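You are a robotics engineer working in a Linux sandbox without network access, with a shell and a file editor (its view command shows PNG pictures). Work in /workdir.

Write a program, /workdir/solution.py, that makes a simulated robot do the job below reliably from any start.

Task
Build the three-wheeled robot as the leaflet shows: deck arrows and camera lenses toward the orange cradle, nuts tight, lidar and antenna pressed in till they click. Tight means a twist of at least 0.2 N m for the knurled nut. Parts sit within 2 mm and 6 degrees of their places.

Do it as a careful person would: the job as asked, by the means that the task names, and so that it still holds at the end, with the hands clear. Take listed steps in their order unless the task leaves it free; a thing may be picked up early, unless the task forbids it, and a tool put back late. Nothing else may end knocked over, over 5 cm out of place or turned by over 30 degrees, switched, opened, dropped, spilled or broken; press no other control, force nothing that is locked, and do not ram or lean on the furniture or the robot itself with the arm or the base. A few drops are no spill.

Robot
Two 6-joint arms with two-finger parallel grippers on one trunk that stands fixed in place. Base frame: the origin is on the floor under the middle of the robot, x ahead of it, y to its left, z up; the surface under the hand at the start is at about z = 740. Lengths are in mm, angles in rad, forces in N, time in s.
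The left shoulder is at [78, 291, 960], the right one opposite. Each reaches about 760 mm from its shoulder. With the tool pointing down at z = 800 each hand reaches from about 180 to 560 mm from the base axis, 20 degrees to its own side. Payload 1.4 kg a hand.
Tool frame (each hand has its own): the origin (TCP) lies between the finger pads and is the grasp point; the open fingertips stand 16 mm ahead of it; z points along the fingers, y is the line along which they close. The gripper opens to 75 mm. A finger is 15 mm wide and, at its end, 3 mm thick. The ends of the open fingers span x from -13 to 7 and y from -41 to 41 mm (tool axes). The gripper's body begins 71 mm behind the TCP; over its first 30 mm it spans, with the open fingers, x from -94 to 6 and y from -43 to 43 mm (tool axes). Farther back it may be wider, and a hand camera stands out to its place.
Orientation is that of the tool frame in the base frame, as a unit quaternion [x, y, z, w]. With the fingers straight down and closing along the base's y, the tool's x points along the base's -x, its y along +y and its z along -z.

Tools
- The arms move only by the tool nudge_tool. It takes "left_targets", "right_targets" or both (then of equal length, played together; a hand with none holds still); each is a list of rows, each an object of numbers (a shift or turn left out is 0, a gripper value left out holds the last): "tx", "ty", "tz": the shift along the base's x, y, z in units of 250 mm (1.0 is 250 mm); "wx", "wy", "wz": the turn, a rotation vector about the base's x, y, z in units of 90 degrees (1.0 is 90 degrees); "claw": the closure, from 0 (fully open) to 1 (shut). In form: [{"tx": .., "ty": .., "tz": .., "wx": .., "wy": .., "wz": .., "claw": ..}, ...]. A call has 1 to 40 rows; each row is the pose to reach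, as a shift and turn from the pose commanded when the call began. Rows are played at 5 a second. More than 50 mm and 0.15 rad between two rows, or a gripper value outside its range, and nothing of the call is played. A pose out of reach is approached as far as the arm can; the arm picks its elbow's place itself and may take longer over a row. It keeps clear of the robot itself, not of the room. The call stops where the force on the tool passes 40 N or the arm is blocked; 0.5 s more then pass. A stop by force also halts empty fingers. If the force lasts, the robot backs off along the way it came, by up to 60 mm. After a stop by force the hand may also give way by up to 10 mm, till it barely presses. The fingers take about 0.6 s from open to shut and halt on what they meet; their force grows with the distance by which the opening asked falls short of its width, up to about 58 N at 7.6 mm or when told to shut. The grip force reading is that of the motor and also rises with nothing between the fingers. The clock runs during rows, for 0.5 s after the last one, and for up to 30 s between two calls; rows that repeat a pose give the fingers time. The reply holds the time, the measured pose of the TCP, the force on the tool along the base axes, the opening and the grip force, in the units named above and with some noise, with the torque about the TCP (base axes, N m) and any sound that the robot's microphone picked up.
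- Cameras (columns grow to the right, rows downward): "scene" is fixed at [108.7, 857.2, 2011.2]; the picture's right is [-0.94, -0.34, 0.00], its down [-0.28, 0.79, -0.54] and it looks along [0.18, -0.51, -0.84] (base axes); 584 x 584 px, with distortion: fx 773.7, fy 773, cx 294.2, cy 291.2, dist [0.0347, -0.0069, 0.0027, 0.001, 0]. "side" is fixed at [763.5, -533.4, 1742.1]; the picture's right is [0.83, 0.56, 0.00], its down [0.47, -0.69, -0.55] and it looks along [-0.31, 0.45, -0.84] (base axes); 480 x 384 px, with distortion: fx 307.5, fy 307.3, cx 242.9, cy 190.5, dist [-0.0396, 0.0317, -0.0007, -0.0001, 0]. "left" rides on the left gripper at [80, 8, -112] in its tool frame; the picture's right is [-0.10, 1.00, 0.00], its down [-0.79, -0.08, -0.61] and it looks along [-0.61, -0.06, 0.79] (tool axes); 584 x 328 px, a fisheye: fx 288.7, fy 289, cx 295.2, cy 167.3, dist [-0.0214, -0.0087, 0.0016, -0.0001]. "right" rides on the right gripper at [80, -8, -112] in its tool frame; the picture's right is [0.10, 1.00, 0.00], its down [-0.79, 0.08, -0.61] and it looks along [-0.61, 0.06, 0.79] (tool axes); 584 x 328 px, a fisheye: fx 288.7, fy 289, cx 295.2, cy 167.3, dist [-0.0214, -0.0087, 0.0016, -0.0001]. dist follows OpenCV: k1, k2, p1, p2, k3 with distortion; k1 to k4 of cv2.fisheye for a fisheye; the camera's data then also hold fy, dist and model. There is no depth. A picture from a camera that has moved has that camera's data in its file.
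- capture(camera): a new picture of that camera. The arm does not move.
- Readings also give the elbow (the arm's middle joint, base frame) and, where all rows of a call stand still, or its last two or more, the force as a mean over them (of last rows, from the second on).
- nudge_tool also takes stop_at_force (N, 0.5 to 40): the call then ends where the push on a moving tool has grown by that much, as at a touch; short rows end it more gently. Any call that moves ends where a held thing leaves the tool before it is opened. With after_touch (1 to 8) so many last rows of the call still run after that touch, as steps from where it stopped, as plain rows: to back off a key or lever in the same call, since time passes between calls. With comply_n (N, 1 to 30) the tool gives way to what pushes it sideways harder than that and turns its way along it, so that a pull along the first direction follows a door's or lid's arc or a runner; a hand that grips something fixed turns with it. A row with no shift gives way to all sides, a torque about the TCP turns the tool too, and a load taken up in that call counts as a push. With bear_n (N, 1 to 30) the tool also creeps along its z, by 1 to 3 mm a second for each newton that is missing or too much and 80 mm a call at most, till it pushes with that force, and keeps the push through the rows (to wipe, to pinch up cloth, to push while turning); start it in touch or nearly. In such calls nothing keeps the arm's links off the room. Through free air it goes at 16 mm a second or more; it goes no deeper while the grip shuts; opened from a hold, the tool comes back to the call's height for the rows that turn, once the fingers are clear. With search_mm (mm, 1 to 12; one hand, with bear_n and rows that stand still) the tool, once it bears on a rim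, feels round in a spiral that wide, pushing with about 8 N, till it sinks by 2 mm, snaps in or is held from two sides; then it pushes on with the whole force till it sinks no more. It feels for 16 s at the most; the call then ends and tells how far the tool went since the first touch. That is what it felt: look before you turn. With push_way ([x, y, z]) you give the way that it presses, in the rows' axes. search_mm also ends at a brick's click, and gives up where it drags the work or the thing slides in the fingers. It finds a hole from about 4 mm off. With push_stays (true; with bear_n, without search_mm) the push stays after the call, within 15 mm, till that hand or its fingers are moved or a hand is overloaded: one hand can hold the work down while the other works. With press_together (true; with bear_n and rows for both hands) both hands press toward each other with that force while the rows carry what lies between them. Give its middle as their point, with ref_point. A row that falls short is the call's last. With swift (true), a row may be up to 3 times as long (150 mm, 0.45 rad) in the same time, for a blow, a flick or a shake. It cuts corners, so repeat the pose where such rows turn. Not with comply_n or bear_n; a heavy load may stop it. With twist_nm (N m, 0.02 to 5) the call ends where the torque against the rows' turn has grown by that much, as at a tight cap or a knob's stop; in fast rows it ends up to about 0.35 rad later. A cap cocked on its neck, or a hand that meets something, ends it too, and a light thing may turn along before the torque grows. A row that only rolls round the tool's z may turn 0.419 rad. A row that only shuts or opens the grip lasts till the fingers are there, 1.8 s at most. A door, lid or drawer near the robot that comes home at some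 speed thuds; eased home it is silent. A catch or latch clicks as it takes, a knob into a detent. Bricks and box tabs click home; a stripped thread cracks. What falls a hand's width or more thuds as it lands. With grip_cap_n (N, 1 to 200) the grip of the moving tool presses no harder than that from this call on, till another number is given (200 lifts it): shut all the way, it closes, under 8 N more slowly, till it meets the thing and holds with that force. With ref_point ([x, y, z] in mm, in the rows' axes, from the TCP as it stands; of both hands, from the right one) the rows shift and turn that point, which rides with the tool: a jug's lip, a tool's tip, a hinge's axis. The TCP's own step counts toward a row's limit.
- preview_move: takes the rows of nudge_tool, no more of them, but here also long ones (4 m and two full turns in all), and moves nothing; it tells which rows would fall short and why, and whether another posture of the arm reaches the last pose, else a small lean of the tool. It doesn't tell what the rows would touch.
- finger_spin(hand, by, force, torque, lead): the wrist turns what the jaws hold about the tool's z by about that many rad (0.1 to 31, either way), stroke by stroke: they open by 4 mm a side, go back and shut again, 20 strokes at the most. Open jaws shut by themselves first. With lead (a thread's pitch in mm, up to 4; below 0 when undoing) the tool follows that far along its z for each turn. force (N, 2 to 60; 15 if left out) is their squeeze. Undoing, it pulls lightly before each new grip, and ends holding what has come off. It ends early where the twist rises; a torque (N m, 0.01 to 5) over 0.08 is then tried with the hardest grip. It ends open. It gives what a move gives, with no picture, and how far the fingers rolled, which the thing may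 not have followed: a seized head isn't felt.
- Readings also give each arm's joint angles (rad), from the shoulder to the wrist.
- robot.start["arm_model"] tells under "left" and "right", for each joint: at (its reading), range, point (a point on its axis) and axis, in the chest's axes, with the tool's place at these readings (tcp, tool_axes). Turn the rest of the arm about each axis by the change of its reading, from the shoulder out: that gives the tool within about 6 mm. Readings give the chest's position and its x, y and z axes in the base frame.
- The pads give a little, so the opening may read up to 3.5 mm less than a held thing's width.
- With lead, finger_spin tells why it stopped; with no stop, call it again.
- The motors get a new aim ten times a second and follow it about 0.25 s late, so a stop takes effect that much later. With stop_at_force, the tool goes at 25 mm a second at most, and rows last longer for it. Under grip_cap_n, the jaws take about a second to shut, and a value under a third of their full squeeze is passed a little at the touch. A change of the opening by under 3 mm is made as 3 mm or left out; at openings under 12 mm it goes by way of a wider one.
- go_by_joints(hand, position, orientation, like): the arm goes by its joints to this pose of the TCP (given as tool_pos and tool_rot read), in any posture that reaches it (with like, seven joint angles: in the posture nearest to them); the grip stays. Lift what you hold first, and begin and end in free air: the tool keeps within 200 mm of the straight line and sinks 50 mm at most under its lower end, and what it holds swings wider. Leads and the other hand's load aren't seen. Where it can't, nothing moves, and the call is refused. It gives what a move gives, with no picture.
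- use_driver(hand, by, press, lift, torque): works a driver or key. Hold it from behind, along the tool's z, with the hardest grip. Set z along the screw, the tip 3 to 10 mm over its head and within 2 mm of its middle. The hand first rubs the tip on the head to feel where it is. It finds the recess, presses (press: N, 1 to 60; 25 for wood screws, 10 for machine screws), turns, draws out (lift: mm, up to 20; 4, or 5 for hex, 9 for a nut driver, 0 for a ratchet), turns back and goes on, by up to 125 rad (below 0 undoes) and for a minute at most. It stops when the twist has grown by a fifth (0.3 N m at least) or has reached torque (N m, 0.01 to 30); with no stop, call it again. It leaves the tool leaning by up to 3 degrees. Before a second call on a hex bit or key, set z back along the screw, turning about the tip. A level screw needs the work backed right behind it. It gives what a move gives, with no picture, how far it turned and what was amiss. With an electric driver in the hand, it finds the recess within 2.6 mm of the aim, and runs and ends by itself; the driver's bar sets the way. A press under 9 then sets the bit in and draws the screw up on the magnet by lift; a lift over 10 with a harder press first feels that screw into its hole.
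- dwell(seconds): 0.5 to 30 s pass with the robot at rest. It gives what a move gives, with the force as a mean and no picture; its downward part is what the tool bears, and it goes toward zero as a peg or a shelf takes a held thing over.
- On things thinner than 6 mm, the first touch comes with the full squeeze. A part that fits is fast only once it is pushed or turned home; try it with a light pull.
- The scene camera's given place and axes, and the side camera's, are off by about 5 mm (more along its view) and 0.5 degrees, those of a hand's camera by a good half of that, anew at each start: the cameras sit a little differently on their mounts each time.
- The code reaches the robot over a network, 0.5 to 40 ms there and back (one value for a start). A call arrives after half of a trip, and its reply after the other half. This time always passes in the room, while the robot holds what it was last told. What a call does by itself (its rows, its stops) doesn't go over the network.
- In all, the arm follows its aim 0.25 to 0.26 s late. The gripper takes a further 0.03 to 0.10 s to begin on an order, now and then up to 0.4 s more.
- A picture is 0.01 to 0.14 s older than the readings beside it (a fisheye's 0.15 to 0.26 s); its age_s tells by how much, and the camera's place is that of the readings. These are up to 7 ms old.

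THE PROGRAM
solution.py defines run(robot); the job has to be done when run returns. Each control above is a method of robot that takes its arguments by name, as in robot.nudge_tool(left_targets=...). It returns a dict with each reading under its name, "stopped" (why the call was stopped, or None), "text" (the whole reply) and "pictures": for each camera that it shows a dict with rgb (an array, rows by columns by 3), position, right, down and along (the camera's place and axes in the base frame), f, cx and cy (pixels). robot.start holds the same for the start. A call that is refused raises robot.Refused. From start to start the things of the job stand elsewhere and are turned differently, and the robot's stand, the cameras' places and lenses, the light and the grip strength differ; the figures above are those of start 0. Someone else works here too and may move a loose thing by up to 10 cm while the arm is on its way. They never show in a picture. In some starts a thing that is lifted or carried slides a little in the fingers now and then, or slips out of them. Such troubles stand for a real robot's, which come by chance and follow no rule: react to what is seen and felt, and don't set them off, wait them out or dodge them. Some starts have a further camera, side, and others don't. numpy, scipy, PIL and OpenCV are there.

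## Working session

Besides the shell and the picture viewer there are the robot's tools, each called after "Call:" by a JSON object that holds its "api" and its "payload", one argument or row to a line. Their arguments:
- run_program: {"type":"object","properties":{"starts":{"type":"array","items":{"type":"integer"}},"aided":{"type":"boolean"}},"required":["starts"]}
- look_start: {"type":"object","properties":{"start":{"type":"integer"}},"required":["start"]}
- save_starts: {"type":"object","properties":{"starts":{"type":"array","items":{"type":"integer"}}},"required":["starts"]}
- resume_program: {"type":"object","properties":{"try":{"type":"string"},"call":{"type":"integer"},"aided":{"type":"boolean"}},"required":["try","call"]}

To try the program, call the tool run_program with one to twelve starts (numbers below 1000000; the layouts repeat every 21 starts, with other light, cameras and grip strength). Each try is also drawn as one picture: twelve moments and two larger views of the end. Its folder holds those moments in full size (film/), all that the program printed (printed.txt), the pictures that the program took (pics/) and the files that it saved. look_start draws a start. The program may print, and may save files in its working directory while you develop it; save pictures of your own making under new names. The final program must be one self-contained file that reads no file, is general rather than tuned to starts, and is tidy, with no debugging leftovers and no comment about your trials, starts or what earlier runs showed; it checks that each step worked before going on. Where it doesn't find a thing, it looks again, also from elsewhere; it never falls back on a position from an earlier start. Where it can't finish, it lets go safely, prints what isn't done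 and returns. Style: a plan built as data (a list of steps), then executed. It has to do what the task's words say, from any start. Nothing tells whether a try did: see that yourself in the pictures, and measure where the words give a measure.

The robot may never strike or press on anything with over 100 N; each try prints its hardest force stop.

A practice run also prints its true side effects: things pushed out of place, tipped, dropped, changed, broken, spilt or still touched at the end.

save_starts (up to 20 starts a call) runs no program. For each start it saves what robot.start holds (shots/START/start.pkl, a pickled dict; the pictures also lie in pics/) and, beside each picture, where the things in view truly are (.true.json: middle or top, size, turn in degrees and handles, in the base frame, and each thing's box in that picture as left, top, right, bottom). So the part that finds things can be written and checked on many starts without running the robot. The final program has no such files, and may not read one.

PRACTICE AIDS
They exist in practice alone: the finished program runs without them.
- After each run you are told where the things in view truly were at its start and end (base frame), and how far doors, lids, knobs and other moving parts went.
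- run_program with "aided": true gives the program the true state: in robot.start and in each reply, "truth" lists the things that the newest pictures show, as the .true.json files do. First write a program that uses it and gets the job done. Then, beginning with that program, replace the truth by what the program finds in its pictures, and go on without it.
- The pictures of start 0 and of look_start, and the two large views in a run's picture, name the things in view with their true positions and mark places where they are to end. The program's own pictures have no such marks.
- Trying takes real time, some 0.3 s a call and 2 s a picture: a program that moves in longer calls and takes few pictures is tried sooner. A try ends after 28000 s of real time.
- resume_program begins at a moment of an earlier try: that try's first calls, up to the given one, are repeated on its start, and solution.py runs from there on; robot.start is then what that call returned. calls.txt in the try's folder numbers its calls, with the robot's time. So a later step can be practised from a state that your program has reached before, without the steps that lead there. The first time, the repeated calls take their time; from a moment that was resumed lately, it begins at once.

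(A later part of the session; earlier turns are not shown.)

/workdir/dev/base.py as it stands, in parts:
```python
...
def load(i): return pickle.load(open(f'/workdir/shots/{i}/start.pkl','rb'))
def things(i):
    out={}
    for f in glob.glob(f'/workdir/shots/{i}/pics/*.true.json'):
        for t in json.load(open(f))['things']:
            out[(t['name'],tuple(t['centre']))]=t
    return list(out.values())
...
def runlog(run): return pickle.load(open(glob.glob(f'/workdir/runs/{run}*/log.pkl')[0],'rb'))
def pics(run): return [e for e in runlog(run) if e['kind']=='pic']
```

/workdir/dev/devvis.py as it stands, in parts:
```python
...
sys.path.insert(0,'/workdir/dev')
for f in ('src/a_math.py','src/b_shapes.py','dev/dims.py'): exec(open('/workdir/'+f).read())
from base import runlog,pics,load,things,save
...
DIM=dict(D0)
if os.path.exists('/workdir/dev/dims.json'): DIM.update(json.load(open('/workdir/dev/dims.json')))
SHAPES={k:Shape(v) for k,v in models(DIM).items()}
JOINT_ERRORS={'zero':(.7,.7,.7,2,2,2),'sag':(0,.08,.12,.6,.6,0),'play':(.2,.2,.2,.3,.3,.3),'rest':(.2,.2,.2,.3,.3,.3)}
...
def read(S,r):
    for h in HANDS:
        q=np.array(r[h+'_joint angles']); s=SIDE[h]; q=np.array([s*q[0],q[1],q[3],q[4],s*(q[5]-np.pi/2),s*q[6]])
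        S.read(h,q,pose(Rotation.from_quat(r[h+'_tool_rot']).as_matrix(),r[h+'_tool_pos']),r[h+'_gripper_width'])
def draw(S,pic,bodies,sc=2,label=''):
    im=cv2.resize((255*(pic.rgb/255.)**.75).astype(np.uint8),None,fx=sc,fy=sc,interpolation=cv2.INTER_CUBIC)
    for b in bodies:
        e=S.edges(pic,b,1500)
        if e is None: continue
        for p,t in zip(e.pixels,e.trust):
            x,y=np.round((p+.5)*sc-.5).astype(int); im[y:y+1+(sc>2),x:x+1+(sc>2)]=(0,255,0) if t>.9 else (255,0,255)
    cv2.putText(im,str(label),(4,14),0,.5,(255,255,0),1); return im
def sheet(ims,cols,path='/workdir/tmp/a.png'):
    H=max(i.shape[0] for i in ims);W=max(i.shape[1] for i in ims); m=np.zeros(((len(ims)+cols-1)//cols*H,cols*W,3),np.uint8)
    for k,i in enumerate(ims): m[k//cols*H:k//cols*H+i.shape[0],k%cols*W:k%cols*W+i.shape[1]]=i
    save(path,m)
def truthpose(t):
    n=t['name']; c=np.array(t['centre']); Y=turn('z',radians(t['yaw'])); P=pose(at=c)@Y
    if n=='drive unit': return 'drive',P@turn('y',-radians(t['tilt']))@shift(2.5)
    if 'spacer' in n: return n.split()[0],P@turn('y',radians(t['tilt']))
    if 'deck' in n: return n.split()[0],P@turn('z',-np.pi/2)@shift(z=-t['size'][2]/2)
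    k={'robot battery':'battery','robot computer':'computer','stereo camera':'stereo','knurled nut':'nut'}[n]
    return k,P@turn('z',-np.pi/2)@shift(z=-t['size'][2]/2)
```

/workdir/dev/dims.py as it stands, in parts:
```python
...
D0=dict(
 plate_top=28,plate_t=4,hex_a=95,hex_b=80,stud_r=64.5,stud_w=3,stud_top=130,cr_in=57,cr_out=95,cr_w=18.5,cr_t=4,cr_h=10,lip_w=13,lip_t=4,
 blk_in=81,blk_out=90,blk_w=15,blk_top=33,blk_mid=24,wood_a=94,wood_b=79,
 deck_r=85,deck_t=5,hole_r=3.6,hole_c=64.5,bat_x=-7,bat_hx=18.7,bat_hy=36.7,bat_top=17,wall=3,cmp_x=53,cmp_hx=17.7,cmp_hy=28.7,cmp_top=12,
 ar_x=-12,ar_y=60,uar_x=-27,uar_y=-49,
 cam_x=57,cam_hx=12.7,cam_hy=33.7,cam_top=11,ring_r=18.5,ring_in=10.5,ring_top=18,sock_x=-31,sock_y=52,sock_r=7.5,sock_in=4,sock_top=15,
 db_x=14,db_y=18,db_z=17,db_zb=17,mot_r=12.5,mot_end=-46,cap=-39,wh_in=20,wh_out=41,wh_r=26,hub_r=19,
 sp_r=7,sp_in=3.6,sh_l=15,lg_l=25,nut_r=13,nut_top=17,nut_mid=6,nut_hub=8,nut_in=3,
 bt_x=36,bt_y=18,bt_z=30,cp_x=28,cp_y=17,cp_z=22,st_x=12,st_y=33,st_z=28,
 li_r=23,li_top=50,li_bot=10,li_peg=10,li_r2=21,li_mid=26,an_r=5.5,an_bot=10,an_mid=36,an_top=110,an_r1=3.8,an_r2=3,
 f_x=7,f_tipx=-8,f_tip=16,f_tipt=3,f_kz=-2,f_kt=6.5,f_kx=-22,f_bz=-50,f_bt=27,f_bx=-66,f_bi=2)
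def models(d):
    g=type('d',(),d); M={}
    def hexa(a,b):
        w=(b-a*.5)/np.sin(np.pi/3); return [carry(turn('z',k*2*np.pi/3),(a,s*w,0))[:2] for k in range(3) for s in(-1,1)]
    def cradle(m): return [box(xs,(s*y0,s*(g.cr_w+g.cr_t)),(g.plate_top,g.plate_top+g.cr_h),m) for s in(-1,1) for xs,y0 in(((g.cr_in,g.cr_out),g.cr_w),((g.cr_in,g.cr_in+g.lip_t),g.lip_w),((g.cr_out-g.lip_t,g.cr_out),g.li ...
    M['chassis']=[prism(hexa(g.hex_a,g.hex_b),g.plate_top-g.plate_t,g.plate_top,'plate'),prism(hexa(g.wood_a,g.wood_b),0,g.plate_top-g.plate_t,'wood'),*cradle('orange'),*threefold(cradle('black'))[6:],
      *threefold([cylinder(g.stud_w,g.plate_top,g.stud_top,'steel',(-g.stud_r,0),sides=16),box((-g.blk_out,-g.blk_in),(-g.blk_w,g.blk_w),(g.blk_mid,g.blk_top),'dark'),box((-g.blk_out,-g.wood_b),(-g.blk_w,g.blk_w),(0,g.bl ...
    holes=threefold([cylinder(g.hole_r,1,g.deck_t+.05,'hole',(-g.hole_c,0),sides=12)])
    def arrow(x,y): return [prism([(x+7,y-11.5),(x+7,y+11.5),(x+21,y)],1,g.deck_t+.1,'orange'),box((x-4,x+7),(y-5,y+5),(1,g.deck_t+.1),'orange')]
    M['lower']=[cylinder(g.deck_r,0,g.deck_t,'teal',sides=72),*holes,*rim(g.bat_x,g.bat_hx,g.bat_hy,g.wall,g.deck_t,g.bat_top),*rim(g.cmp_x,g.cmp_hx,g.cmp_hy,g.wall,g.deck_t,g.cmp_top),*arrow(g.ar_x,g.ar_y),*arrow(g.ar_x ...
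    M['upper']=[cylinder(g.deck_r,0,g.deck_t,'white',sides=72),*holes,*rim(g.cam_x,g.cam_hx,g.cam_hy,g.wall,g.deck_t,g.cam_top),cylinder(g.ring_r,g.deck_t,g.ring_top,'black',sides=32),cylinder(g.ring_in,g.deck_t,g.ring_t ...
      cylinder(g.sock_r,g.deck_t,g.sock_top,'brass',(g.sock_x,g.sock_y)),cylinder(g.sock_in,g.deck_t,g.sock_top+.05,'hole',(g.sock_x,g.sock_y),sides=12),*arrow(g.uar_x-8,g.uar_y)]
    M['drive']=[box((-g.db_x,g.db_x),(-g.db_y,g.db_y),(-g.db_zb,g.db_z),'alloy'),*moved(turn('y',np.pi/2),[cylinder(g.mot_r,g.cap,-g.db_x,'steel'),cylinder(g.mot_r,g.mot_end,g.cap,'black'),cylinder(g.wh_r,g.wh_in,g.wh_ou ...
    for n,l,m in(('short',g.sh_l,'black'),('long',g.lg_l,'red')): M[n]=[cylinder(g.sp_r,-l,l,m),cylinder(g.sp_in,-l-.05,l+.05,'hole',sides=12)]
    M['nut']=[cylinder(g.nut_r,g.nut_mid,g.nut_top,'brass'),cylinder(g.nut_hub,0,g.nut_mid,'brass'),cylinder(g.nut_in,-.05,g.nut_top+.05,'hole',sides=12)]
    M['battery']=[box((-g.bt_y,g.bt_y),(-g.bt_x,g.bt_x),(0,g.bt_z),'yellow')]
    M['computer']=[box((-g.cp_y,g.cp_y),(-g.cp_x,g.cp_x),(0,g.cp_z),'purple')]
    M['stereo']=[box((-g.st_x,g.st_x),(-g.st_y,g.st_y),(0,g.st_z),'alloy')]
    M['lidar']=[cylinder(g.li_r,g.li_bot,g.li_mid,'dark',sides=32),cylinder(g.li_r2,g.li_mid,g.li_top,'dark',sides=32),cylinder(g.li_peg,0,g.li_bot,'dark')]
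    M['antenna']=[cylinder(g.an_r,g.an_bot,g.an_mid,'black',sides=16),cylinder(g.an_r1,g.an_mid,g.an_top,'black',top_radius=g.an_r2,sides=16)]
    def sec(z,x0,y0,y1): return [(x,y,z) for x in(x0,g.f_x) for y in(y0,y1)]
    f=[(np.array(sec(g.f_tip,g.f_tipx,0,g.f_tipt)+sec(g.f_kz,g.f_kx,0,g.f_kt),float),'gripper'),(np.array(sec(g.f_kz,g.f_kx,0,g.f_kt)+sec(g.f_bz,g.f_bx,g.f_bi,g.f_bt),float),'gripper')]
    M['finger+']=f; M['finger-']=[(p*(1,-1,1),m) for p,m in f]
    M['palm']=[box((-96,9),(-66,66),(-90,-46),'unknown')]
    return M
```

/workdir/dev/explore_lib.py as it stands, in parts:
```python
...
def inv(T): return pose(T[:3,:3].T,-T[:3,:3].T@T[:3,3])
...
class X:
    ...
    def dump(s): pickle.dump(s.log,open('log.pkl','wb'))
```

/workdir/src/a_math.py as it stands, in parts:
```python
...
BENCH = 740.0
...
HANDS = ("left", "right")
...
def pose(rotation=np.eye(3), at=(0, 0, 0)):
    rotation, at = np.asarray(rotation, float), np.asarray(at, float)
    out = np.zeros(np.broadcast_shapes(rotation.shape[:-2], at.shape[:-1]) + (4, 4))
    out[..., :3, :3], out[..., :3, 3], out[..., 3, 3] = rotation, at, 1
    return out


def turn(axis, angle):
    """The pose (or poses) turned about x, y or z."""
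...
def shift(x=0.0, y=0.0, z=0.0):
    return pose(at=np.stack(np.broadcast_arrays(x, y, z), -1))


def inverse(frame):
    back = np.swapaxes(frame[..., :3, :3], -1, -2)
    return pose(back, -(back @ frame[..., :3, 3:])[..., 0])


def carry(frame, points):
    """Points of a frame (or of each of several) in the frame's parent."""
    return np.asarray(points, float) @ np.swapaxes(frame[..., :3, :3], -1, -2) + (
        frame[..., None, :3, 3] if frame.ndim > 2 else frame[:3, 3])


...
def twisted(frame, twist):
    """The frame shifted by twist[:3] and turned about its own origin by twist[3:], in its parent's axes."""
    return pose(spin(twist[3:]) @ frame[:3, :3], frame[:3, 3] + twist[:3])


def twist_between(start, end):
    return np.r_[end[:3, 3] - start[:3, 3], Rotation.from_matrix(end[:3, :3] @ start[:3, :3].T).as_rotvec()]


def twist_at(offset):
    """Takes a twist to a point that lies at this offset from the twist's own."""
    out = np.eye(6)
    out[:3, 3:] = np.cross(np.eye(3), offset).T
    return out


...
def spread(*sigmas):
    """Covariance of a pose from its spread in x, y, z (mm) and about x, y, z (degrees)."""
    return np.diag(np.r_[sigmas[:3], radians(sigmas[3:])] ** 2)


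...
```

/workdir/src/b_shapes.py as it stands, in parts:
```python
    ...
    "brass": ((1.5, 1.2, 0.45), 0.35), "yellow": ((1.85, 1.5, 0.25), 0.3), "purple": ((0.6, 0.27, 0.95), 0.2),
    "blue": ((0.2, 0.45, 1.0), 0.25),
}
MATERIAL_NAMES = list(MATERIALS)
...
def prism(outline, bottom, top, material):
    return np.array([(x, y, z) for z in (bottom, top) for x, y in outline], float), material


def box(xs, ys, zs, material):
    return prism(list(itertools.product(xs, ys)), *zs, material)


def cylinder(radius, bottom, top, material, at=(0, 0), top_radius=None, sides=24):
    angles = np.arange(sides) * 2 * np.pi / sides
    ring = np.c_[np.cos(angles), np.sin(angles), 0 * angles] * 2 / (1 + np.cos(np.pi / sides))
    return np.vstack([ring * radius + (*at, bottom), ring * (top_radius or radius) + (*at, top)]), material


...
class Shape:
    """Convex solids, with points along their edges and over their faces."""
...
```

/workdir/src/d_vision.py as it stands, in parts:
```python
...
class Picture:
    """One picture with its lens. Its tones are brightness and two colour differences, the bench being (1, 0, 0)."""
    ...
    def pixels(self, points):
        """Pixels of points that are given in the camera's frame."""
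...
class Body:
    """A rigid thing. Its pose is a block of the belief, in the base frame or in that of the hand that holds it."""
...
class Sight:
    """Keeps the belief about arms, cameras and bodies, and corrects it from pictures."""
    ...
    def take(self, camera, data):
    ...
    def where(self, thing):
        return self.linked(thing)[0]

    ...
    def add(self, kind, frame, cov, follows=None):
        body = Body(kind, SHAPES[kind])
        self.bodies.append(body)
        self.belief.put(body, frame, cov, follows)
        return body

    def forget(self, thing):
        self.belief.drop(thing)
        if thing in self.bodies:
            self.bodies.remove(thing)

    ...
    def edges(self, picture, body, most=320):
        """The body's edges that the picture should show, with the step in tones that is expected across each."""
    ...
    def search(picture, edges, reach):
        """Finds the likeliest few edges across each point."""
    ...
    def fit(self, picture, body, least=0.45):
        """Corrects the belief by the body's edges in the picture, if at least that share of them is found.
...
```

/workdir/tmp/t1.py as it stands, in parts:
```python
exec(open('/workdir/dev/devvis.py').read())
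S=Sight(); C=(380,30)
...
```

View /workdir/tmp/a.png

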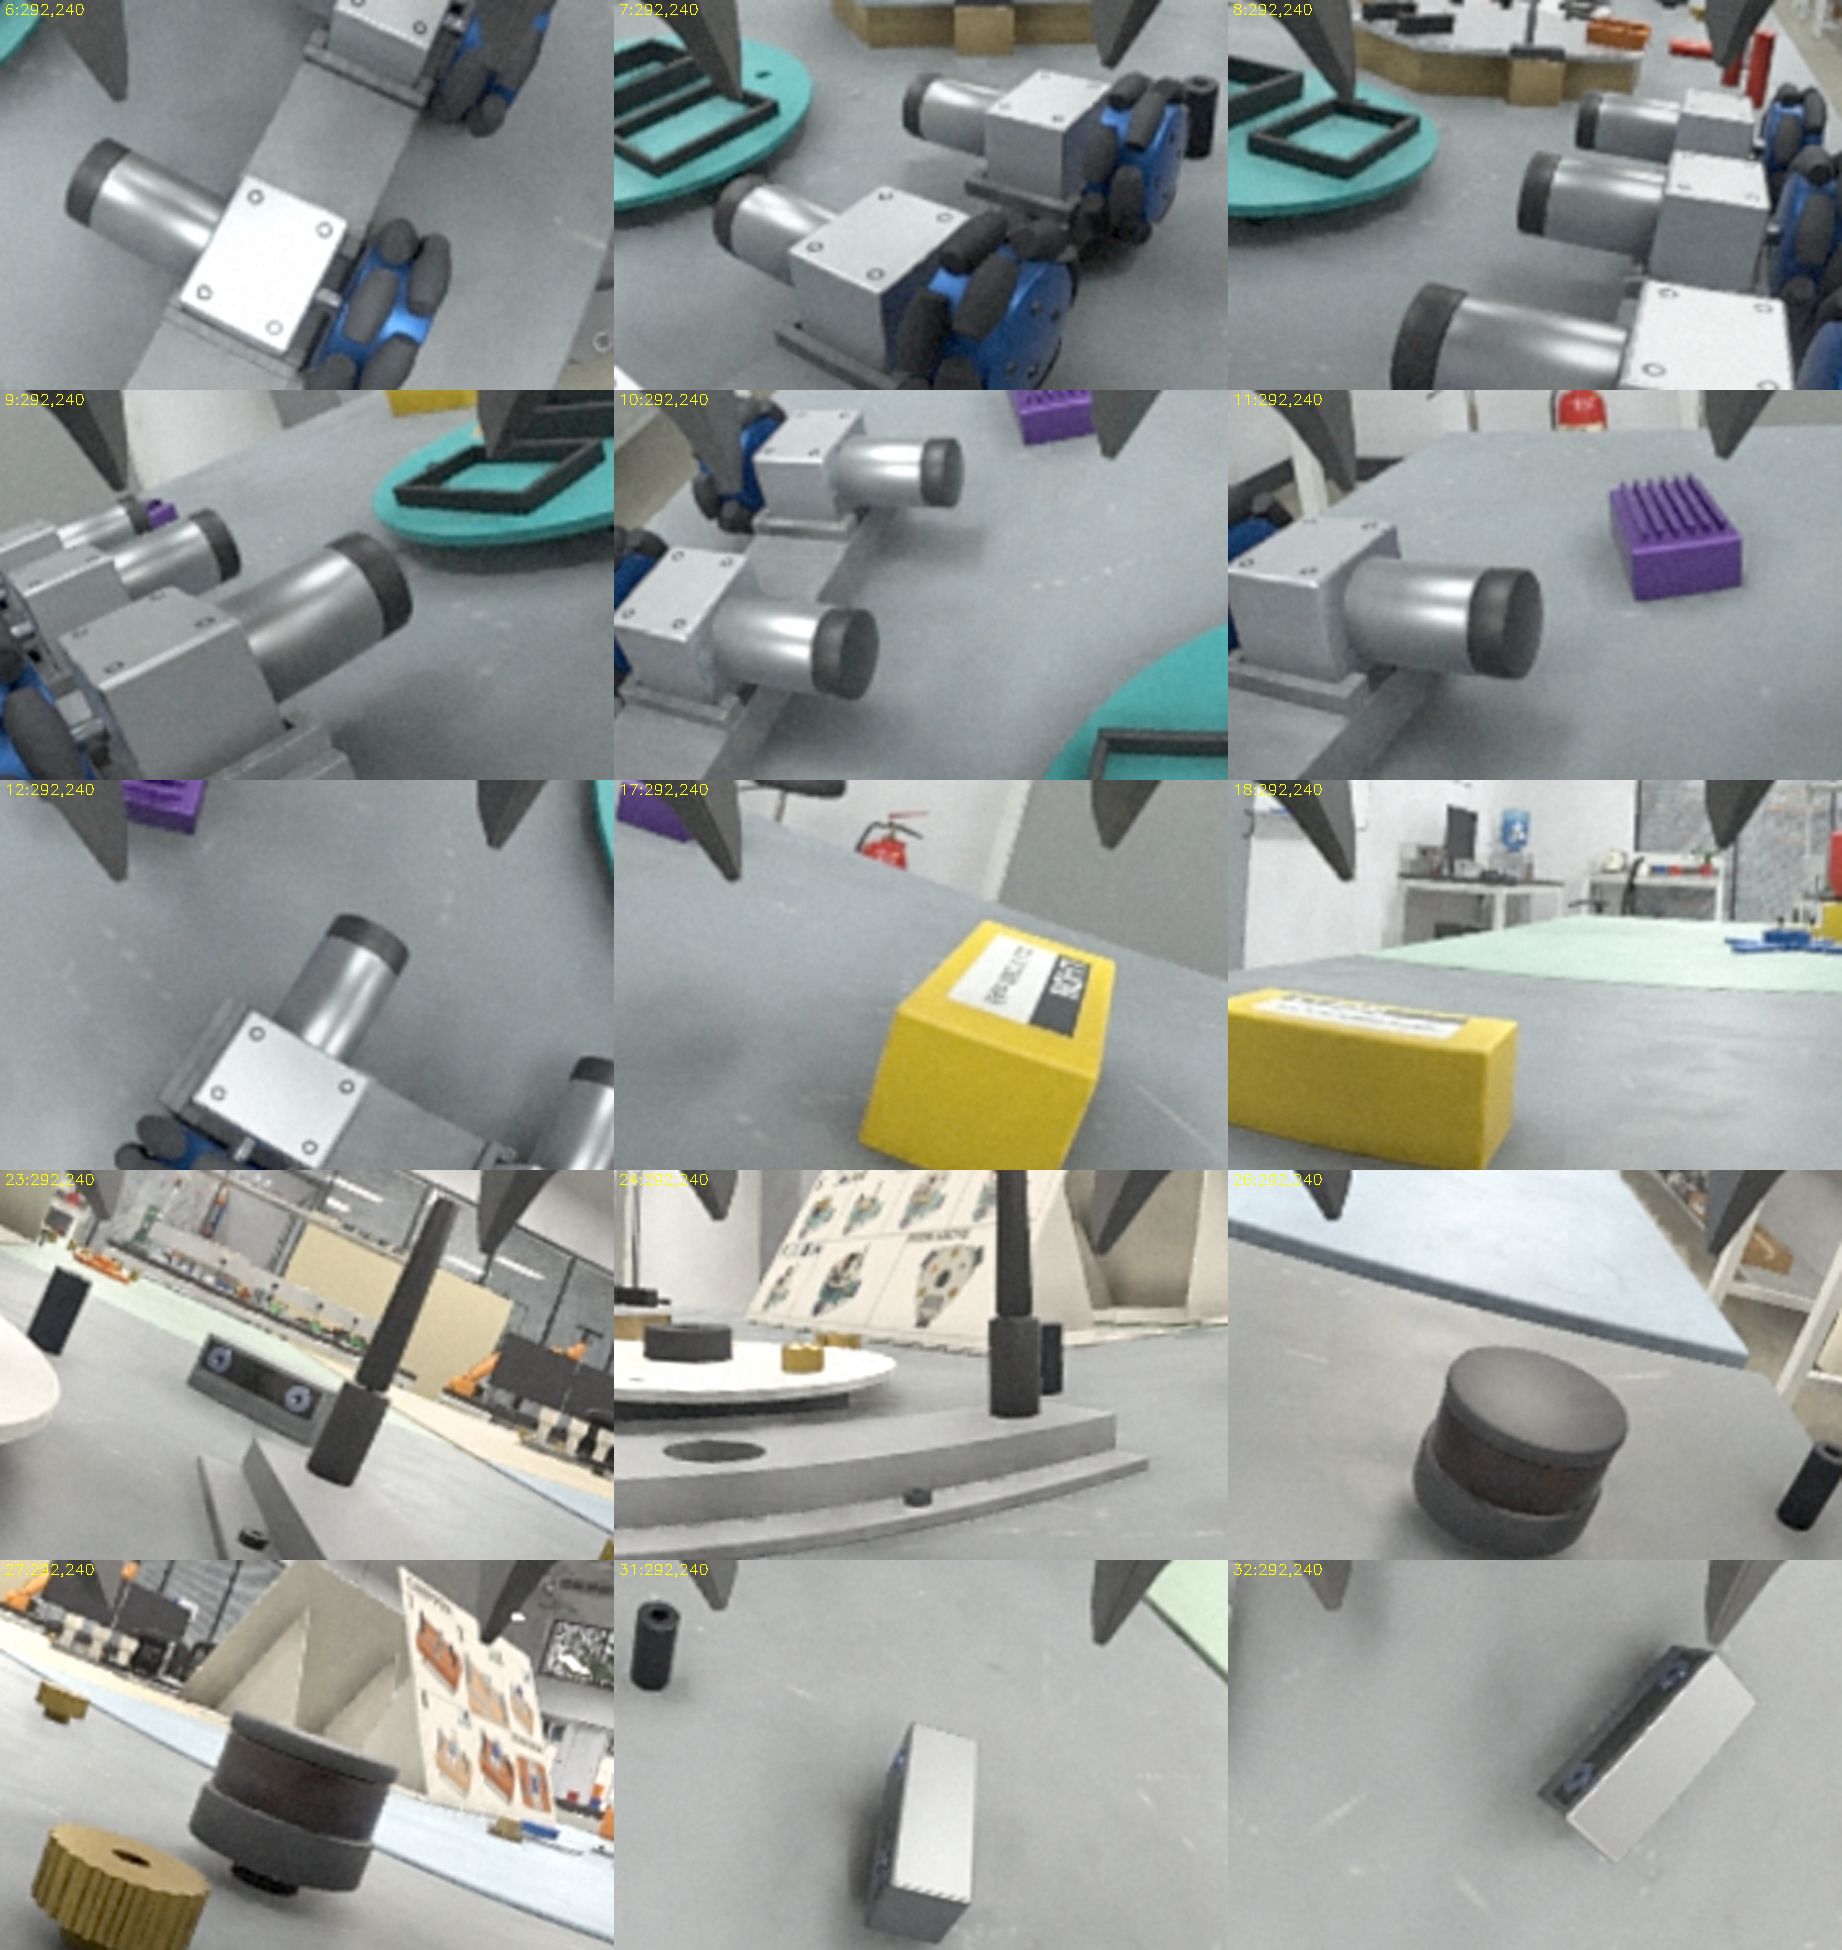

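```bash
cd /workdir; python - <<'E'
s=open('dev/dims.py').read()
s=s.replace("db_x=14,db_y=18,db_z=17,db_zb=17,mot_r=12.5,mot_end=-46,cap=-39,wh_in=20,wh_out=41,wh_r=26,hub_r=19,","db_x=15,db_y=18,db_z=16,mot_r=12.5,cap_r=12.5,mot_end=-51,cap=-44,wh_in=20,wh_out=41,wh_r=25.5,hub_r=19,")
s=s.replace("(-g.db_zb,g.db_z)","(-g.db_z,g.db_z)").replace("cylinder(g.mot_r,g.mot_end,g.cap,'black'),cylinder(g.wh_r,g.wh_in,g.wh_out,'black')","cylinder(g.cap_r,g.mot_end,g.cap,'black'),cylinder(g.wh_r,g.wh_in,g.wh_out,'rubber')")
s=s.replace("li_r=23,li_top=50,li_bot=10,li_peg=10,li_r2=21,li_mid=26,an_r=5.5,an_bot=10,an_mid=36,an_top=110,an_r1=3.8,an_r2=3,",
"li_r=22,li_top=42,li_bot=10,li_peg=10,li_r2=20,li_mid=22,li_cap=39,li_r3=20.5,an_r=6,an_bot=14,an_mid=36,an_top=88,an_r1=4,an_r2=3,cp_fin=17,cp_fx=24,cp_fy=13,st_wy=30,st_w0=10,st_w1=26,lb_x=24,lb_y=12,\n ar_w=11.5,ar_l=14,ar_t=11,ar_s=5,")
s=s.replace("cylinder(g.li_r2,g.li_mid,g.li_top,'dark',sides=32)","cylinder(g.li_r2,g.li_mid,g.li_cap,'black',sides=32),cylinder(g.li_r3,g.li_cap,g.li_top,'dark',sides=32)").replace("cylinder(g.li_peg,0,g.li_bot,'dark')","cylinder(g.li_peg,0,g.li_bot,'black')")
s=s.replace("M['computer']=[box((-g.cp_y,g.cp_y),(-g.cp_x,g.cp_x),(0,g.cp_z),'purple')]","M['computer']=[box((-g.cp_y,g.cp_y),(-g.cp_x,g.cp_x),(0,g.cp_fin),'purple'),box((-g.cp_fy,g.cp_fy),(-g.cp_fx,g.cp_fx),(g.cp_fin,g.cp_z),'fins')]")
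s=s.replace("(0,g.st_z),'alloy')]","(0,g.st_z),'alloy'),box((0,g.st_x+.2),(-g.st_wy,g.st_wy),(g.st_w0,g.st_w1),'black')]")
s=s.replace("(0,g.bt_z),'yellow')]","(0,g.bt_z),'yellow'),box((-g.lb_y,g.lb_y),(-g.lb_x,g.lb_x),(1,g.bt_z+.1),'label')]")
s=s.replace("[prism([(x+7,y-11.5),(x+7,y+11.5),(x+21,y)],1,g.deck_t+.1,'orange'),box((x-4,x+7),(y-5,y+5),(1,g.deck_t+.1),'orange')]","[prism([(x+7,y-g.ar_w),(x+7,y+g.ar_w),(x+7+g.ar_l,y)],1,g.deck_t+.1,'orange'),box((x+7-g.ar_t,x+7),(y-g.ar_s,y+g.ar_s),(1,g.deck_t+.1),'orange')]")
s=s.replace("stud_top=130","stud_top=132").replace("hole_c=64.5,","").replace("g.hole_c","g.stud_r")
open('dev/dims.py','w').write(s)
s=open('src/b_shapes.py').read()
s=s.replace('''    "blue": ((0.2, 0.45, 1.0), 0.25),
''','''    "blue": ((0.2, 0.45, 1.0), 0.25), "rubber": ((0.33, 0.33, 0.33), 0.15), "fins": ((0.5, 0.22, 0.8), 0.25),
    "label": ((1.5, 1.5, 1.5), 0.5),
''')
open('src/b_shapes.py','w').write(s)
s=open('dev/devvis.py').read()
s=s.replace("@shift(2.5)","@shift(4.5)")
open('dev/devvis.py','w').write(s)
E
cat > dev/seq.py <<'E'
exec(open('/workdir/dev/devvis.py').read())
SETS={'007':(17,(430,80),[('lidar',341,-398),('antenna',508,-310),('nut',535,-440)]),'008':(17,(430,80),[('lidar',341,-398),('antenna',508,-310),('nut',535,-440)]),'005':(12,(380,30),[('antenna',458,-360)])}
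def sequence(run):
    lay,C,extra=SETS[run]; S=Sight()
    ch=S.add('chassis',shift(*C,BENCH)@turn('z',np.pi),spread(1,1,.01,.01,.01,.3)); S.bench_area=np.array([[C[0]-220,C[1]-630],[C[0]+480,C[1]+560]])
    for t in things(lay):
        k,T=truthpose(t)
        if t['tilt']>50: T=pose(at=t['centre'])@turn('z',radians(t['yaw']))@turn('x',np.pi/2)
        S.add(k,T,spread(.4,.4,.3,.3,.3,.5) if t['tilt']==0 else spread(1,1,1,8,8,8))
    for k,x,y in extra: S.add(k,shift(x,y,BENCH),spread(4,4,.05,.05,.05,.1))
    P=[];n=0
    for e in runlog(run):
        read(S,e['r'])
        if e['kind']!='pic': continue
        n+=1
        if run=='005' and n<4 or run=='008' and (n<5 or 13<n<17) or run=='007' and n in(25,26,36,37,38,39,42,43): continue
        if run=='008' and n==17: S.forget([b for b in S.bodies if b.kind=='computer'][0])
        p=S.take(e['cam'],e['pic']); p.name=f'{run}:{n}'; out=[]
        order=sorted(S.bodies,key=lambda b:-b.shape.radius/norm(S.where(b)[:3,3]-S.where(p)[:3,3]))
        for b in order:
            if b.shape.radius/norm(S.where(b)[:3,3]-S.where(p)[:3,3])<.04: continue
            s=S.fit(p,b)
            if s is not None: out.append(s)
        p.T=S.where(p); p.good=sum(s>.45 for s in out); print(n,f'{p.good}/{len(out)}',end=' ')
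        if p.good: P.append(p)
    for p in P: p.T=S.where(p)
    print()
    for h in HANDS: print(h,*[f'{b} {np.degrees(S.belief.values[h,b])}' for b in JOINT_ERRORS if b!='rest'],twist_between(np.eye(4),S.belief.values[h,'mount']))
    return S,P
if __name__=='__main__':
    D={}
    for run in SETS:
        S,P=sequence(run)
        D[run]=dict(bodies=[(b.kind,S.where(b)) for b in S.bodies],pics={p.name:p.T for p in P},mount={h:S.belief.values[h,'mount'] for h in HANDS})
    pickle.dump(D,open('/workdir/tmp/seq.pkl','wb'))
E
time python dev/seq.py
```

```text
1 3/3 2 2/3 3 13/13 4 10/10 5 8/8 6 9/10 7 10/10 8 7/7 9 5/6 10 8/10 11 10/10 12 2/2 13 4/5 14 7/7 15 8/8 16 4/4 17 1/1 18 6/6 19 9/9 20 7/7 21 6/7 22 5/5 23 3/3 24 3/4 27 3/3 28 8/8 29 3/4 30 6/7 31 7/7 32 12/12 33 12/12 34 4/4 35 4/6 40 1/3 41 6/7 44 6/7 45 6/9 46 3/4 47 7/7 48 11/11 49 9/10 
left zero [ 0.54 -1.69  0.96 -2.89  1.76 -2.38] sag [ 0.    0.03  0.34  0.79 -0.03  0.  ] play [ 0.07  0.05 -0.06 -0.33 -0.11 -0.16] [ 2.15 -1.31 -7.3  -0.01  0.01  0.  ]
right zero [ 0.26  1.22 -0.98  3.25  1.72 -2.88] sag [ 0.    0.07 -0.25  0.56 -0.2   0.  ] play [-0.23 -0.09 -0.15 -0.52 -0.38 -0.16] [ 0.85 -4.43 -0.27 -0.01  0.    0.  ]
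5 4/6 6 1/3 7 8/11 8 7/9 9 0/7 10 2/6 11 4/5 12 6/6 13 10/10 17 2/3 18 2/2 19 4/4 20 6/7 21 4/4 22 6/7 23 5/6 24 11/11 25 4/6 26 2/3 27 7/8 28 5/7 29 4/6 30 13/14 31 9/9 32 2/4 33 2/3 34 3/4 35 3/5 36 9/9 37 5/8 38 9/11 
left zero [ 1.01 -0.97  1.51 -3.37  1.95 -2.33] sag [0.   0.02 0.24 0.79 0.19 0.  ] play [ 0.05 -0.28 -0.35  0.07 -0.16  0.08] [ 0.43  4.01 -9.65 -0.01 -0.   -0.  ]
right zero [ 0.49  1.93 -0.98  3.16  1.13 -2.5 ] sag [ 0.   -0.13 -0.02  0.6   0.77  0.  ] play [-0.49 -0.06 -0.03 -0.19  0.09 -0.15] [-1.51 -2.9   1.54 -0.   -0.   -0.  ]
4 6/6 5 8/8 6 8/8 7 6/6 8 9/9 9 9/9 10 8/9 11 7/7 12 7/7 13 1/3 14 6/6 15 4/4 16 5/5 17 2/3 18 4/4 19 10/11 20 11/12 21 3/4 22 3/3 23 4/4 24 4/4 25 3/3 26 2/2 27 2/2 28 7/7 29 2/3 30 9/10 31 10/10 32 7/8 33 5/6 34 6/6 35 5/6 36 4/4 37 7/7 38 5/5 39 6/7 40 1/1 41 4/4 42 12/12 43 11/12 44 5/5 45 6/7 46 4/5 47 7/8 48 9/10 49 6/6 50 6/6 
left zero [-0.79 -0.43  0.92 -2.92 -1.57 -1.45] sag [0.   0.02 0.2  0.46 0.21 0.  ] play [-0.14 -0.18 -0.27 -0.21  0.06 -0.22] [ 0.78  2.42 -8.18 -0.    0.   -0.  ]
right zero [ 0.96 -2.01  1.74 -3.01  2.16  3.76] sag [ 0.    0.03  0.24  1.5  -0.02  0.  ] play [ 0.01 -0.02 -0.21 -0.05 -0.04 -0.57] [-0.61  0.4   2.46 -0.    0.    0.  ]
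real	0m24.827s
user	0m37.272s
sys	0m0.542s
```

```bash
cd /workdir; cat > dev/batch.py <<'E'
exec(open('/workdir/dev/seq.py').read().split("if __name__")[0])
import scipy.sparse as sp
class Still(Sight):
    def where(s,t): return t.T
FIX=dict(sh_l=15,lg_l=25,bt_z=30,cp_z=22,st_z=28,nut_top=17)
def build(D):
    sets={}
    for run,d in D.items():
        S=Still(); lay,C,_=SETS[run]; S.bench_area=np.array([[C[0]-220,C[1]-630],[C[0]+480,C[1]+560]]); S.pics=[]
        for k,T in d['bodies']: b=Body(k,SHAPES[k]); b.T=T; S.bodies.append(b)
        for h in HANDS: S.belief.values[h,'mount']=np.eye(4)
        n=0
        for e in runlog(run):
            read(S,e['r'])
            if e['kind']!='pic': continue
            n+=1; name=f'{run}:{n}'
            if name not in d['pics']: continue
            Picture.T=d['pics'][name]; p=S.take(e['cam'],e['pic']); p.T=d['pics'][name]; p.name=name; del Picture.T; S.pics.append(p)
        S.truth=[truthpose(t)+(t,) for t in things(lay)]; S.C=C; sets[run]=S
    return sets
def store(sets,path='/workdir/tmp/batch.pkl'):
    pickle.dump({r:dict(bodies=[(b.kind,b.T) for b in S.bodies],pics={p.name:p.T for p in S.pics}) for r,S in sets.items()},open(path,'wb'))
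def corners(d): return {k:np.vstack([p for p,_ in v]) for k,v in models(d).items()}
def iterate(sets,width,reach,free):
    global SHAPES
    SHAPES={k:Shape(v) for k,v in models(DIM).items()}; c0=corners(DIM); dC={}
    for i,n in enumerate(free):
        c=corners({**DIM,n:DIM[n]+.01})
        for k in c0:
            if abs(c[k]-c0[k]).max()>1e-6: dC.setdefault(k,[]).append((i,(c[k]-c0[k])/.01))
    idx={}; N=len(free)
    for S in sets.values():
        for b in S.bodies: b.shape=SHAPES[b.kind]
        for t in S.bodies+S.pics: idx[t]=N; N+=6
    H=np.zeros((N,N)); g=np.zeros(N); stat={}
    for S in sets.values():
        for p in S.pics:
            for b in S.bodies:
                size=b.shape.radius/norm(b.T[:3,3]-p.T[:3,3])
                if size<.035 or (b.kind=='computer' and p.name[:3]=='008'): continue
                e=S.edges(p,b,900)
                if e is None: continue
                S.search(p,e,reach); f=e.scores/(1+(e.offsets/width)**2)**2; k=f.argmax(1)[:,None]; f,r=(np.take_along_axis(a,k,1)[:,0] for a in(f,e.offsets))
                w=f*np.clip(e.trust/2,.25,1)/.5**2*.3; sh=b.shape
                solid=np.searchsorted(np.cumsum([len(q) for q,_ in sh.solids]),sh.edge_ends[e.index,0],'right'); w*=np.where(sh.materials[solid]==MATERIAL_NAMES.index('rubber'),.3,1)
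                cols=[*range(idx[b],idx[b]+6),*range(idx[p],idx[p]+6)]; J=[e.slopes,-e.slopes@twist_at(b.T[:3,3]-p.T[:3,3])]; gl=e.slopes[:,:3]@b.T[:3,:3]
                for i,dc in dC.get(b.kind,[]):
                    a,c=dc[sh.edge_ends[e.index].T]; u=sh.edge_part[e.index]; J.append(((a*(1-u)+c*u)*gl).sum(1)[:,None]); cols.append(i)
                J=np.hstack(J); H[np.ix_(cols,cols)]+=(J.T*w)@J; g[cols]+=(J.T*w)@r; stat.setdefault(b.kind,[]).append((f.mean(),np.sqrt((w@r**2)/max(w.sum(),1e-6))))
            s=slice(idx[p],idx[p]+6); H[s,s]+=np.linalg.inv(spread(10,10,10,3,3,3))
        for b in S.bodies:
            s=slice(idx[b],idx[b]+6); m=[t for t in S.truth if t[0]==b.kind and norm(t[1][:2,3]-b.T[:2,3])<12]; Z=twist_between(b.T,pose(turn('z',np.arctan2(b.T[1,0],b.T[0,0]))[:3,:3],[*b.T[:2,3],BENCH]))
            if b.kind=='chassis': r,cov=twist_between(b.T,shift(*S.C,BENCH)@turn('z',np.pi)),spread(.02,.02,.01,.01,.01,.01)
            elif m and m[0][2]['tilt']==0:
                r,cov=twist_between(b.T,m[0][1]),spread(.3,.3,.02,.02,.02,.3)
                if b.kind=='nut': r[2]=Z[2]
                if b.kind in('lower','upper') and m[0][2]['yaw']==-90: r[2]=752-b.T[2,3]; cov=spread(.05,.05,.3,.02,.02,.05)
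                if b.kind=='drive': cov=spread(2,.05,.3,.02,.02,.05)
            elif m: r,cov=np.zeros(6),spread(2,2,2,3,3,3)
            else: r,cov=Z,spread(3,3,.02,.02,.02,.3)
            W=np.linalg.inv(cov); H[s,s]+=W; g[s]+=W@r
    for i,n in enumerate(free): H[i,i]+=1/2.**2
    Cv=np.linalg.inv(H); x=Cv@g
    for i,n in enumerate(free): DIM[n]=float(DIM[n]+x[i])
    for t,i in idx.items(): t.T=twisted(t.T,x[i:i+6])
    print(f'w{width}',' '.join(f'{k[:4]} {np.mean(v,0)[0]:.2f}/{np.mean(v,0)[1]:.2f}' for k,v in stat.items()),'step',abs(x[:len(free)]).max().round(2) if free else '',flush=True)
    return np.sqrt(np.diag(Cv))
if __name__=='__main__':
    sets=build(pickle.load(open('/workdir/tmp/'+sys.argv[1]+'.pkl','rb'))); DIM.update(FIX)
    free=[n for n in D0 if n not in FIX and not n.startswith('f_')]
    for w in map(float,sys.argv[2:]): sd=iterate(sets,w,int(2+2*w),free)
    print(' '.join(f'{n}={DIM[n]:.2f}'+(f'±{sd[i]:.1f}' if sd[i]>.15 else '') for i,n in enumerate(free)))
    json.dump(DIM,open('/workdir/dev/dims.json','w')); store(sets)
E
time python dev/batch.py seq 4 4 3 3 2 2 1.5 1.5 1.2 1.2
```

```text
w4.0 chas 0.67/1.11 lowe 0.74/0.77 uppe 0.79/0.78 driv 0.69/1.01 long 0.72/0.70 batt 0.72/0.61 comp 0.66/0.90 ster 0.68/1.06 ante 0.81/0.71 shor 0.84/0.60 nut 0.71/0.64 lida 0.51/1.95 step 6.17
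w4.0 chas 0.74/0.75 lowe 0.77/0.57 uppe 0.82/0.68 driv 0.71/0.91 long 0.71/0.73 batt 0.72/0.69 comp 0.72/0.72 ster 0.74/0.85 ante 0.84/0.66 shor 0.83/0.63 nut 0.71/0.62 lida 0.62/1.56 step 1.85
w3.0 chas 0.73/0.62 lowe 0.76/0.50 uppe 0.79/0.61 driv 0.69/0.74 long 0.69/0.63 batt 0.70/0.60 comp 0.69/0.62 ster 0.71/0.70 ante 0.82/0.55 shor 0.81/0.57 nut 0.70/0.54 lida 0.71/0.83 step 0.77
w3.0 chas 0.73/0.61 lowe 0.75/0.51 uppe 0.79/0.62 driv 0.69/0.71 long 0.70/0.61 batt 0.70/0.60 comp 0.69/0.62 ster 0.71/0.69 ante 0.82/0.57 shor 0.81/0.57 nut 0.70/0.55 lida 0.77/0.62 step 0.36
w2.0 chas 0.68/0.53 lowe 0.71/0.47 uppe 0.72/0.55 driv 0.62/0.60 long 0.65/0.55 batt 0.65/0.55 comp 0.64/0.53 ster 0.65/0.58 ante 0.77/0.49 shor 0.75/0.50 nut 0.65/0.49 lida 0.70/0.58 step 0.26
w2.0 chas 0.68/0.53 lowe 0.70/0.48 uppe 0.72/0.57 driv 0.62/0.60 long 0.64/0.56 batt 0.65/0.55 comp 0.64/0.55 ster 0.65/0.58 ante 0.77/0.50 shor 0.75/0.50 nut 0.65/0.50 lida 0.70/0.54 step 0.13
w1.5 chas 0.62/0.48 lowe 0.66/0.44 uppe 0.65/0.52 driv 0.56/0.53 long 0.59/0.52 batt 0.60/0.51 comp 0.58/0.49 ster 0.60/0.51 ante 0.72/0.47 shor 0.70/0.46 nut 0.61/0.45 lida 0.66/0.46 step 0.22
w1.5 chas 0.62/0.49 lowe 0.65/0.45 uppe 0.64/0.54 driv 0.56/0.54 long 0.58/0.53 batt 0.59/0.53 comp 0.58/0.50 ster 0.60/0.51 ante 0.70/0.48 shor 0.70/0.46 nut 0.60/0.46 lida 0.65/0.49 step 0.5
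w1.2 chas 0.56/0.45 lowe 0.61/0.41 uppe 0.59/0.50 driv 0.50/0.49 long 0.53/0.49 batt 0.53/0.49 comp 0.53/0.45 ster 0.57/0.45 ante 0.66/0.45 shor 0.64/0.44 nut 0.56/0.43 lida 0.59/0.46 step 0.38
w1.2 chas 0.56/0.46 lowe 0.60/0.42 uppe 0.58/0.51 driv 0.50/0.50 long 0.53/0.50 batt 0.53/0.50 comp 0.53/0.46 ster 0.56/0.46 ante 0.65/0.46 shor 0.64/0.45 nut 0.55/0.44 lida 0.62/0.42 step 0.21
plate_top=29.36 plate_t=3.86 hex_a=96.82 hex_b=80.24 stud_r=66.10 stud_w=2.84 stud_top=130.96 cr_in=59.98 cr_out=96.41 cr_w=18.82 cr_t=3.44 cr_h=11.43 lip_w=14.19 lip_t=3.50 blk_in=81.10 blk_out=90.14 blk_w=14.74 blk_top=32.91 blk_mid=26.03 wood_a=92.74 wood_b=76.51 deck_r=85.52 deck_t=3.64 hole_r=3.24 bat_x=-8.49 bat_hx=18.82 bat_hy=36.78 bat_top=16.02 wall=2.25 cmp_x=51.35 cmp_hx=17.81 cmp_hy=28.80 cmp_top=11.13 ar_x=-20.05 ar_y=61.89 uar_x=-26.97 uar_y=-49.81 cam_x=57.02 cam_hx=12.79 cam_hy=33.65 cam_top=10.98 ring_r=18.28 ring_in=10.05 ring_top=17.16 sock_x=-30.45 sock_y=51.84 sock_r=7.51 sock_in=3.59 sock_top=12.44 db_x=13.52 db_y=17.50 db_z=14.52 mot_r=11.87 cap_r=11.83 mot_end=-51.33 cap=-43.60 wh_in=18.95 wh_out=39.11 wh_r=25.60 hub_r=18.50 sp_r=6.96 sp_in=3.01 nut_r=13.11 nut_mid=6.31 nut_hub=5.78±0.2 nut_in=2.87 bt_x=35.40 bt_y=17.64 cp_x=27.56 cp_y=16.43 st_x=11.19 st_y=32.30 li_r=24.66 li_top=43.21±0.2 li_bot=8.25 li_peg=9.14±0.3 li_r2=23.11 li_mid=22.24 li_cap=43.29 li_r3=23.76 an_r=6.37 an_bot=14.62 an_mid=38.56±0.2 an_top=91.78±0.2 an_r1=4.62 an_r2=3.62 cp_fin=16.92 cp_fx=22.47 cp_fy=12.93 st_wy=31.47±0.3 st_w0=10.86 st_w1=27.09±0.3 lb_x=24.94 lb_y=11.96 ar_w=12.91 ar_l=15.46±0.2 ar_t=10.39 ar_s=4.73
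real	1m8.522s
user	1m53.834s
sys	0m0.577s
```

```bash
cd /workdir; cat > dev/bview.py <<'E'
exec(open('/workdir/dev/batch.py').read().split("if __name__")[0])
sets=build(pickle.load(open('/workdir/tmp/batch.pkl','rb')))
sc,cols,w,h=float(sys.argv[1]),*map(int,sys.argv[2:5]); ims=[]
for a in sys.argv[5:]:
    name,kind,*rest=a.split('/'); S=sets[name[:3]]; p=[p for p in S.pics if p.name==name][0]
    B=[b for b in S.bodies if b.kind==kind]; b=min(B,key=lambda b:norm(p.pixels(carry(inverse(p.T),b.T[:3,3]))-(292,90)))
    at=np.array(list(map(float,rest[0].split(',')))) if rest else b.shape.middle; c=p.pixels(carry(inverse(p.T)@b.T,at))
    im=draw(S,p,[x for x in S.bodies if norm(x.T[:3,3]-b.T[:3,3])<150],sc); im=np.pad(im,((h,h),(w,w),(0,0))); x,y=(c*sc).astype(int)+(w,h)
    im=np.ascontiguousarray(im[y-h//2:y+h//2,x-w//2:x+w//2][::-1,::-1]); cv2.putText(im,a,(4,14),0,.5,(255,255,0),1); ims.append(im)
sheet(ims,cols)
E
python dev/bview.py 4 3 600 480 007:5/chassis/-66,0,29 007:8/chassis/66,0,40 007:14/chassis/33,-57,110 007:16/lower/-33,57,4 007:34/upper/-20,40,4 008:6/drive 008:7/drive 008:27/lidar 008:36/long
```

```text
Traceback (most recent call last):
  File "/workdir/dev/bview.py", line 1, in <module>
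    exec(open('/workdir/dev/batch.py').read().split("if __name__")[0])
    ~~~~^^^^^^^^^^^^^^^^^^^^^^^^^^^^^^^^^^^^^^^^^^^^^^^^^^^^^^^^^^^^^^
  File "<string>", line 1
    exec(open('/workdir/dev/seq.py').read().split("
                                                  ^
SyntaxError: unterminated string literal (detected at line 1)
```

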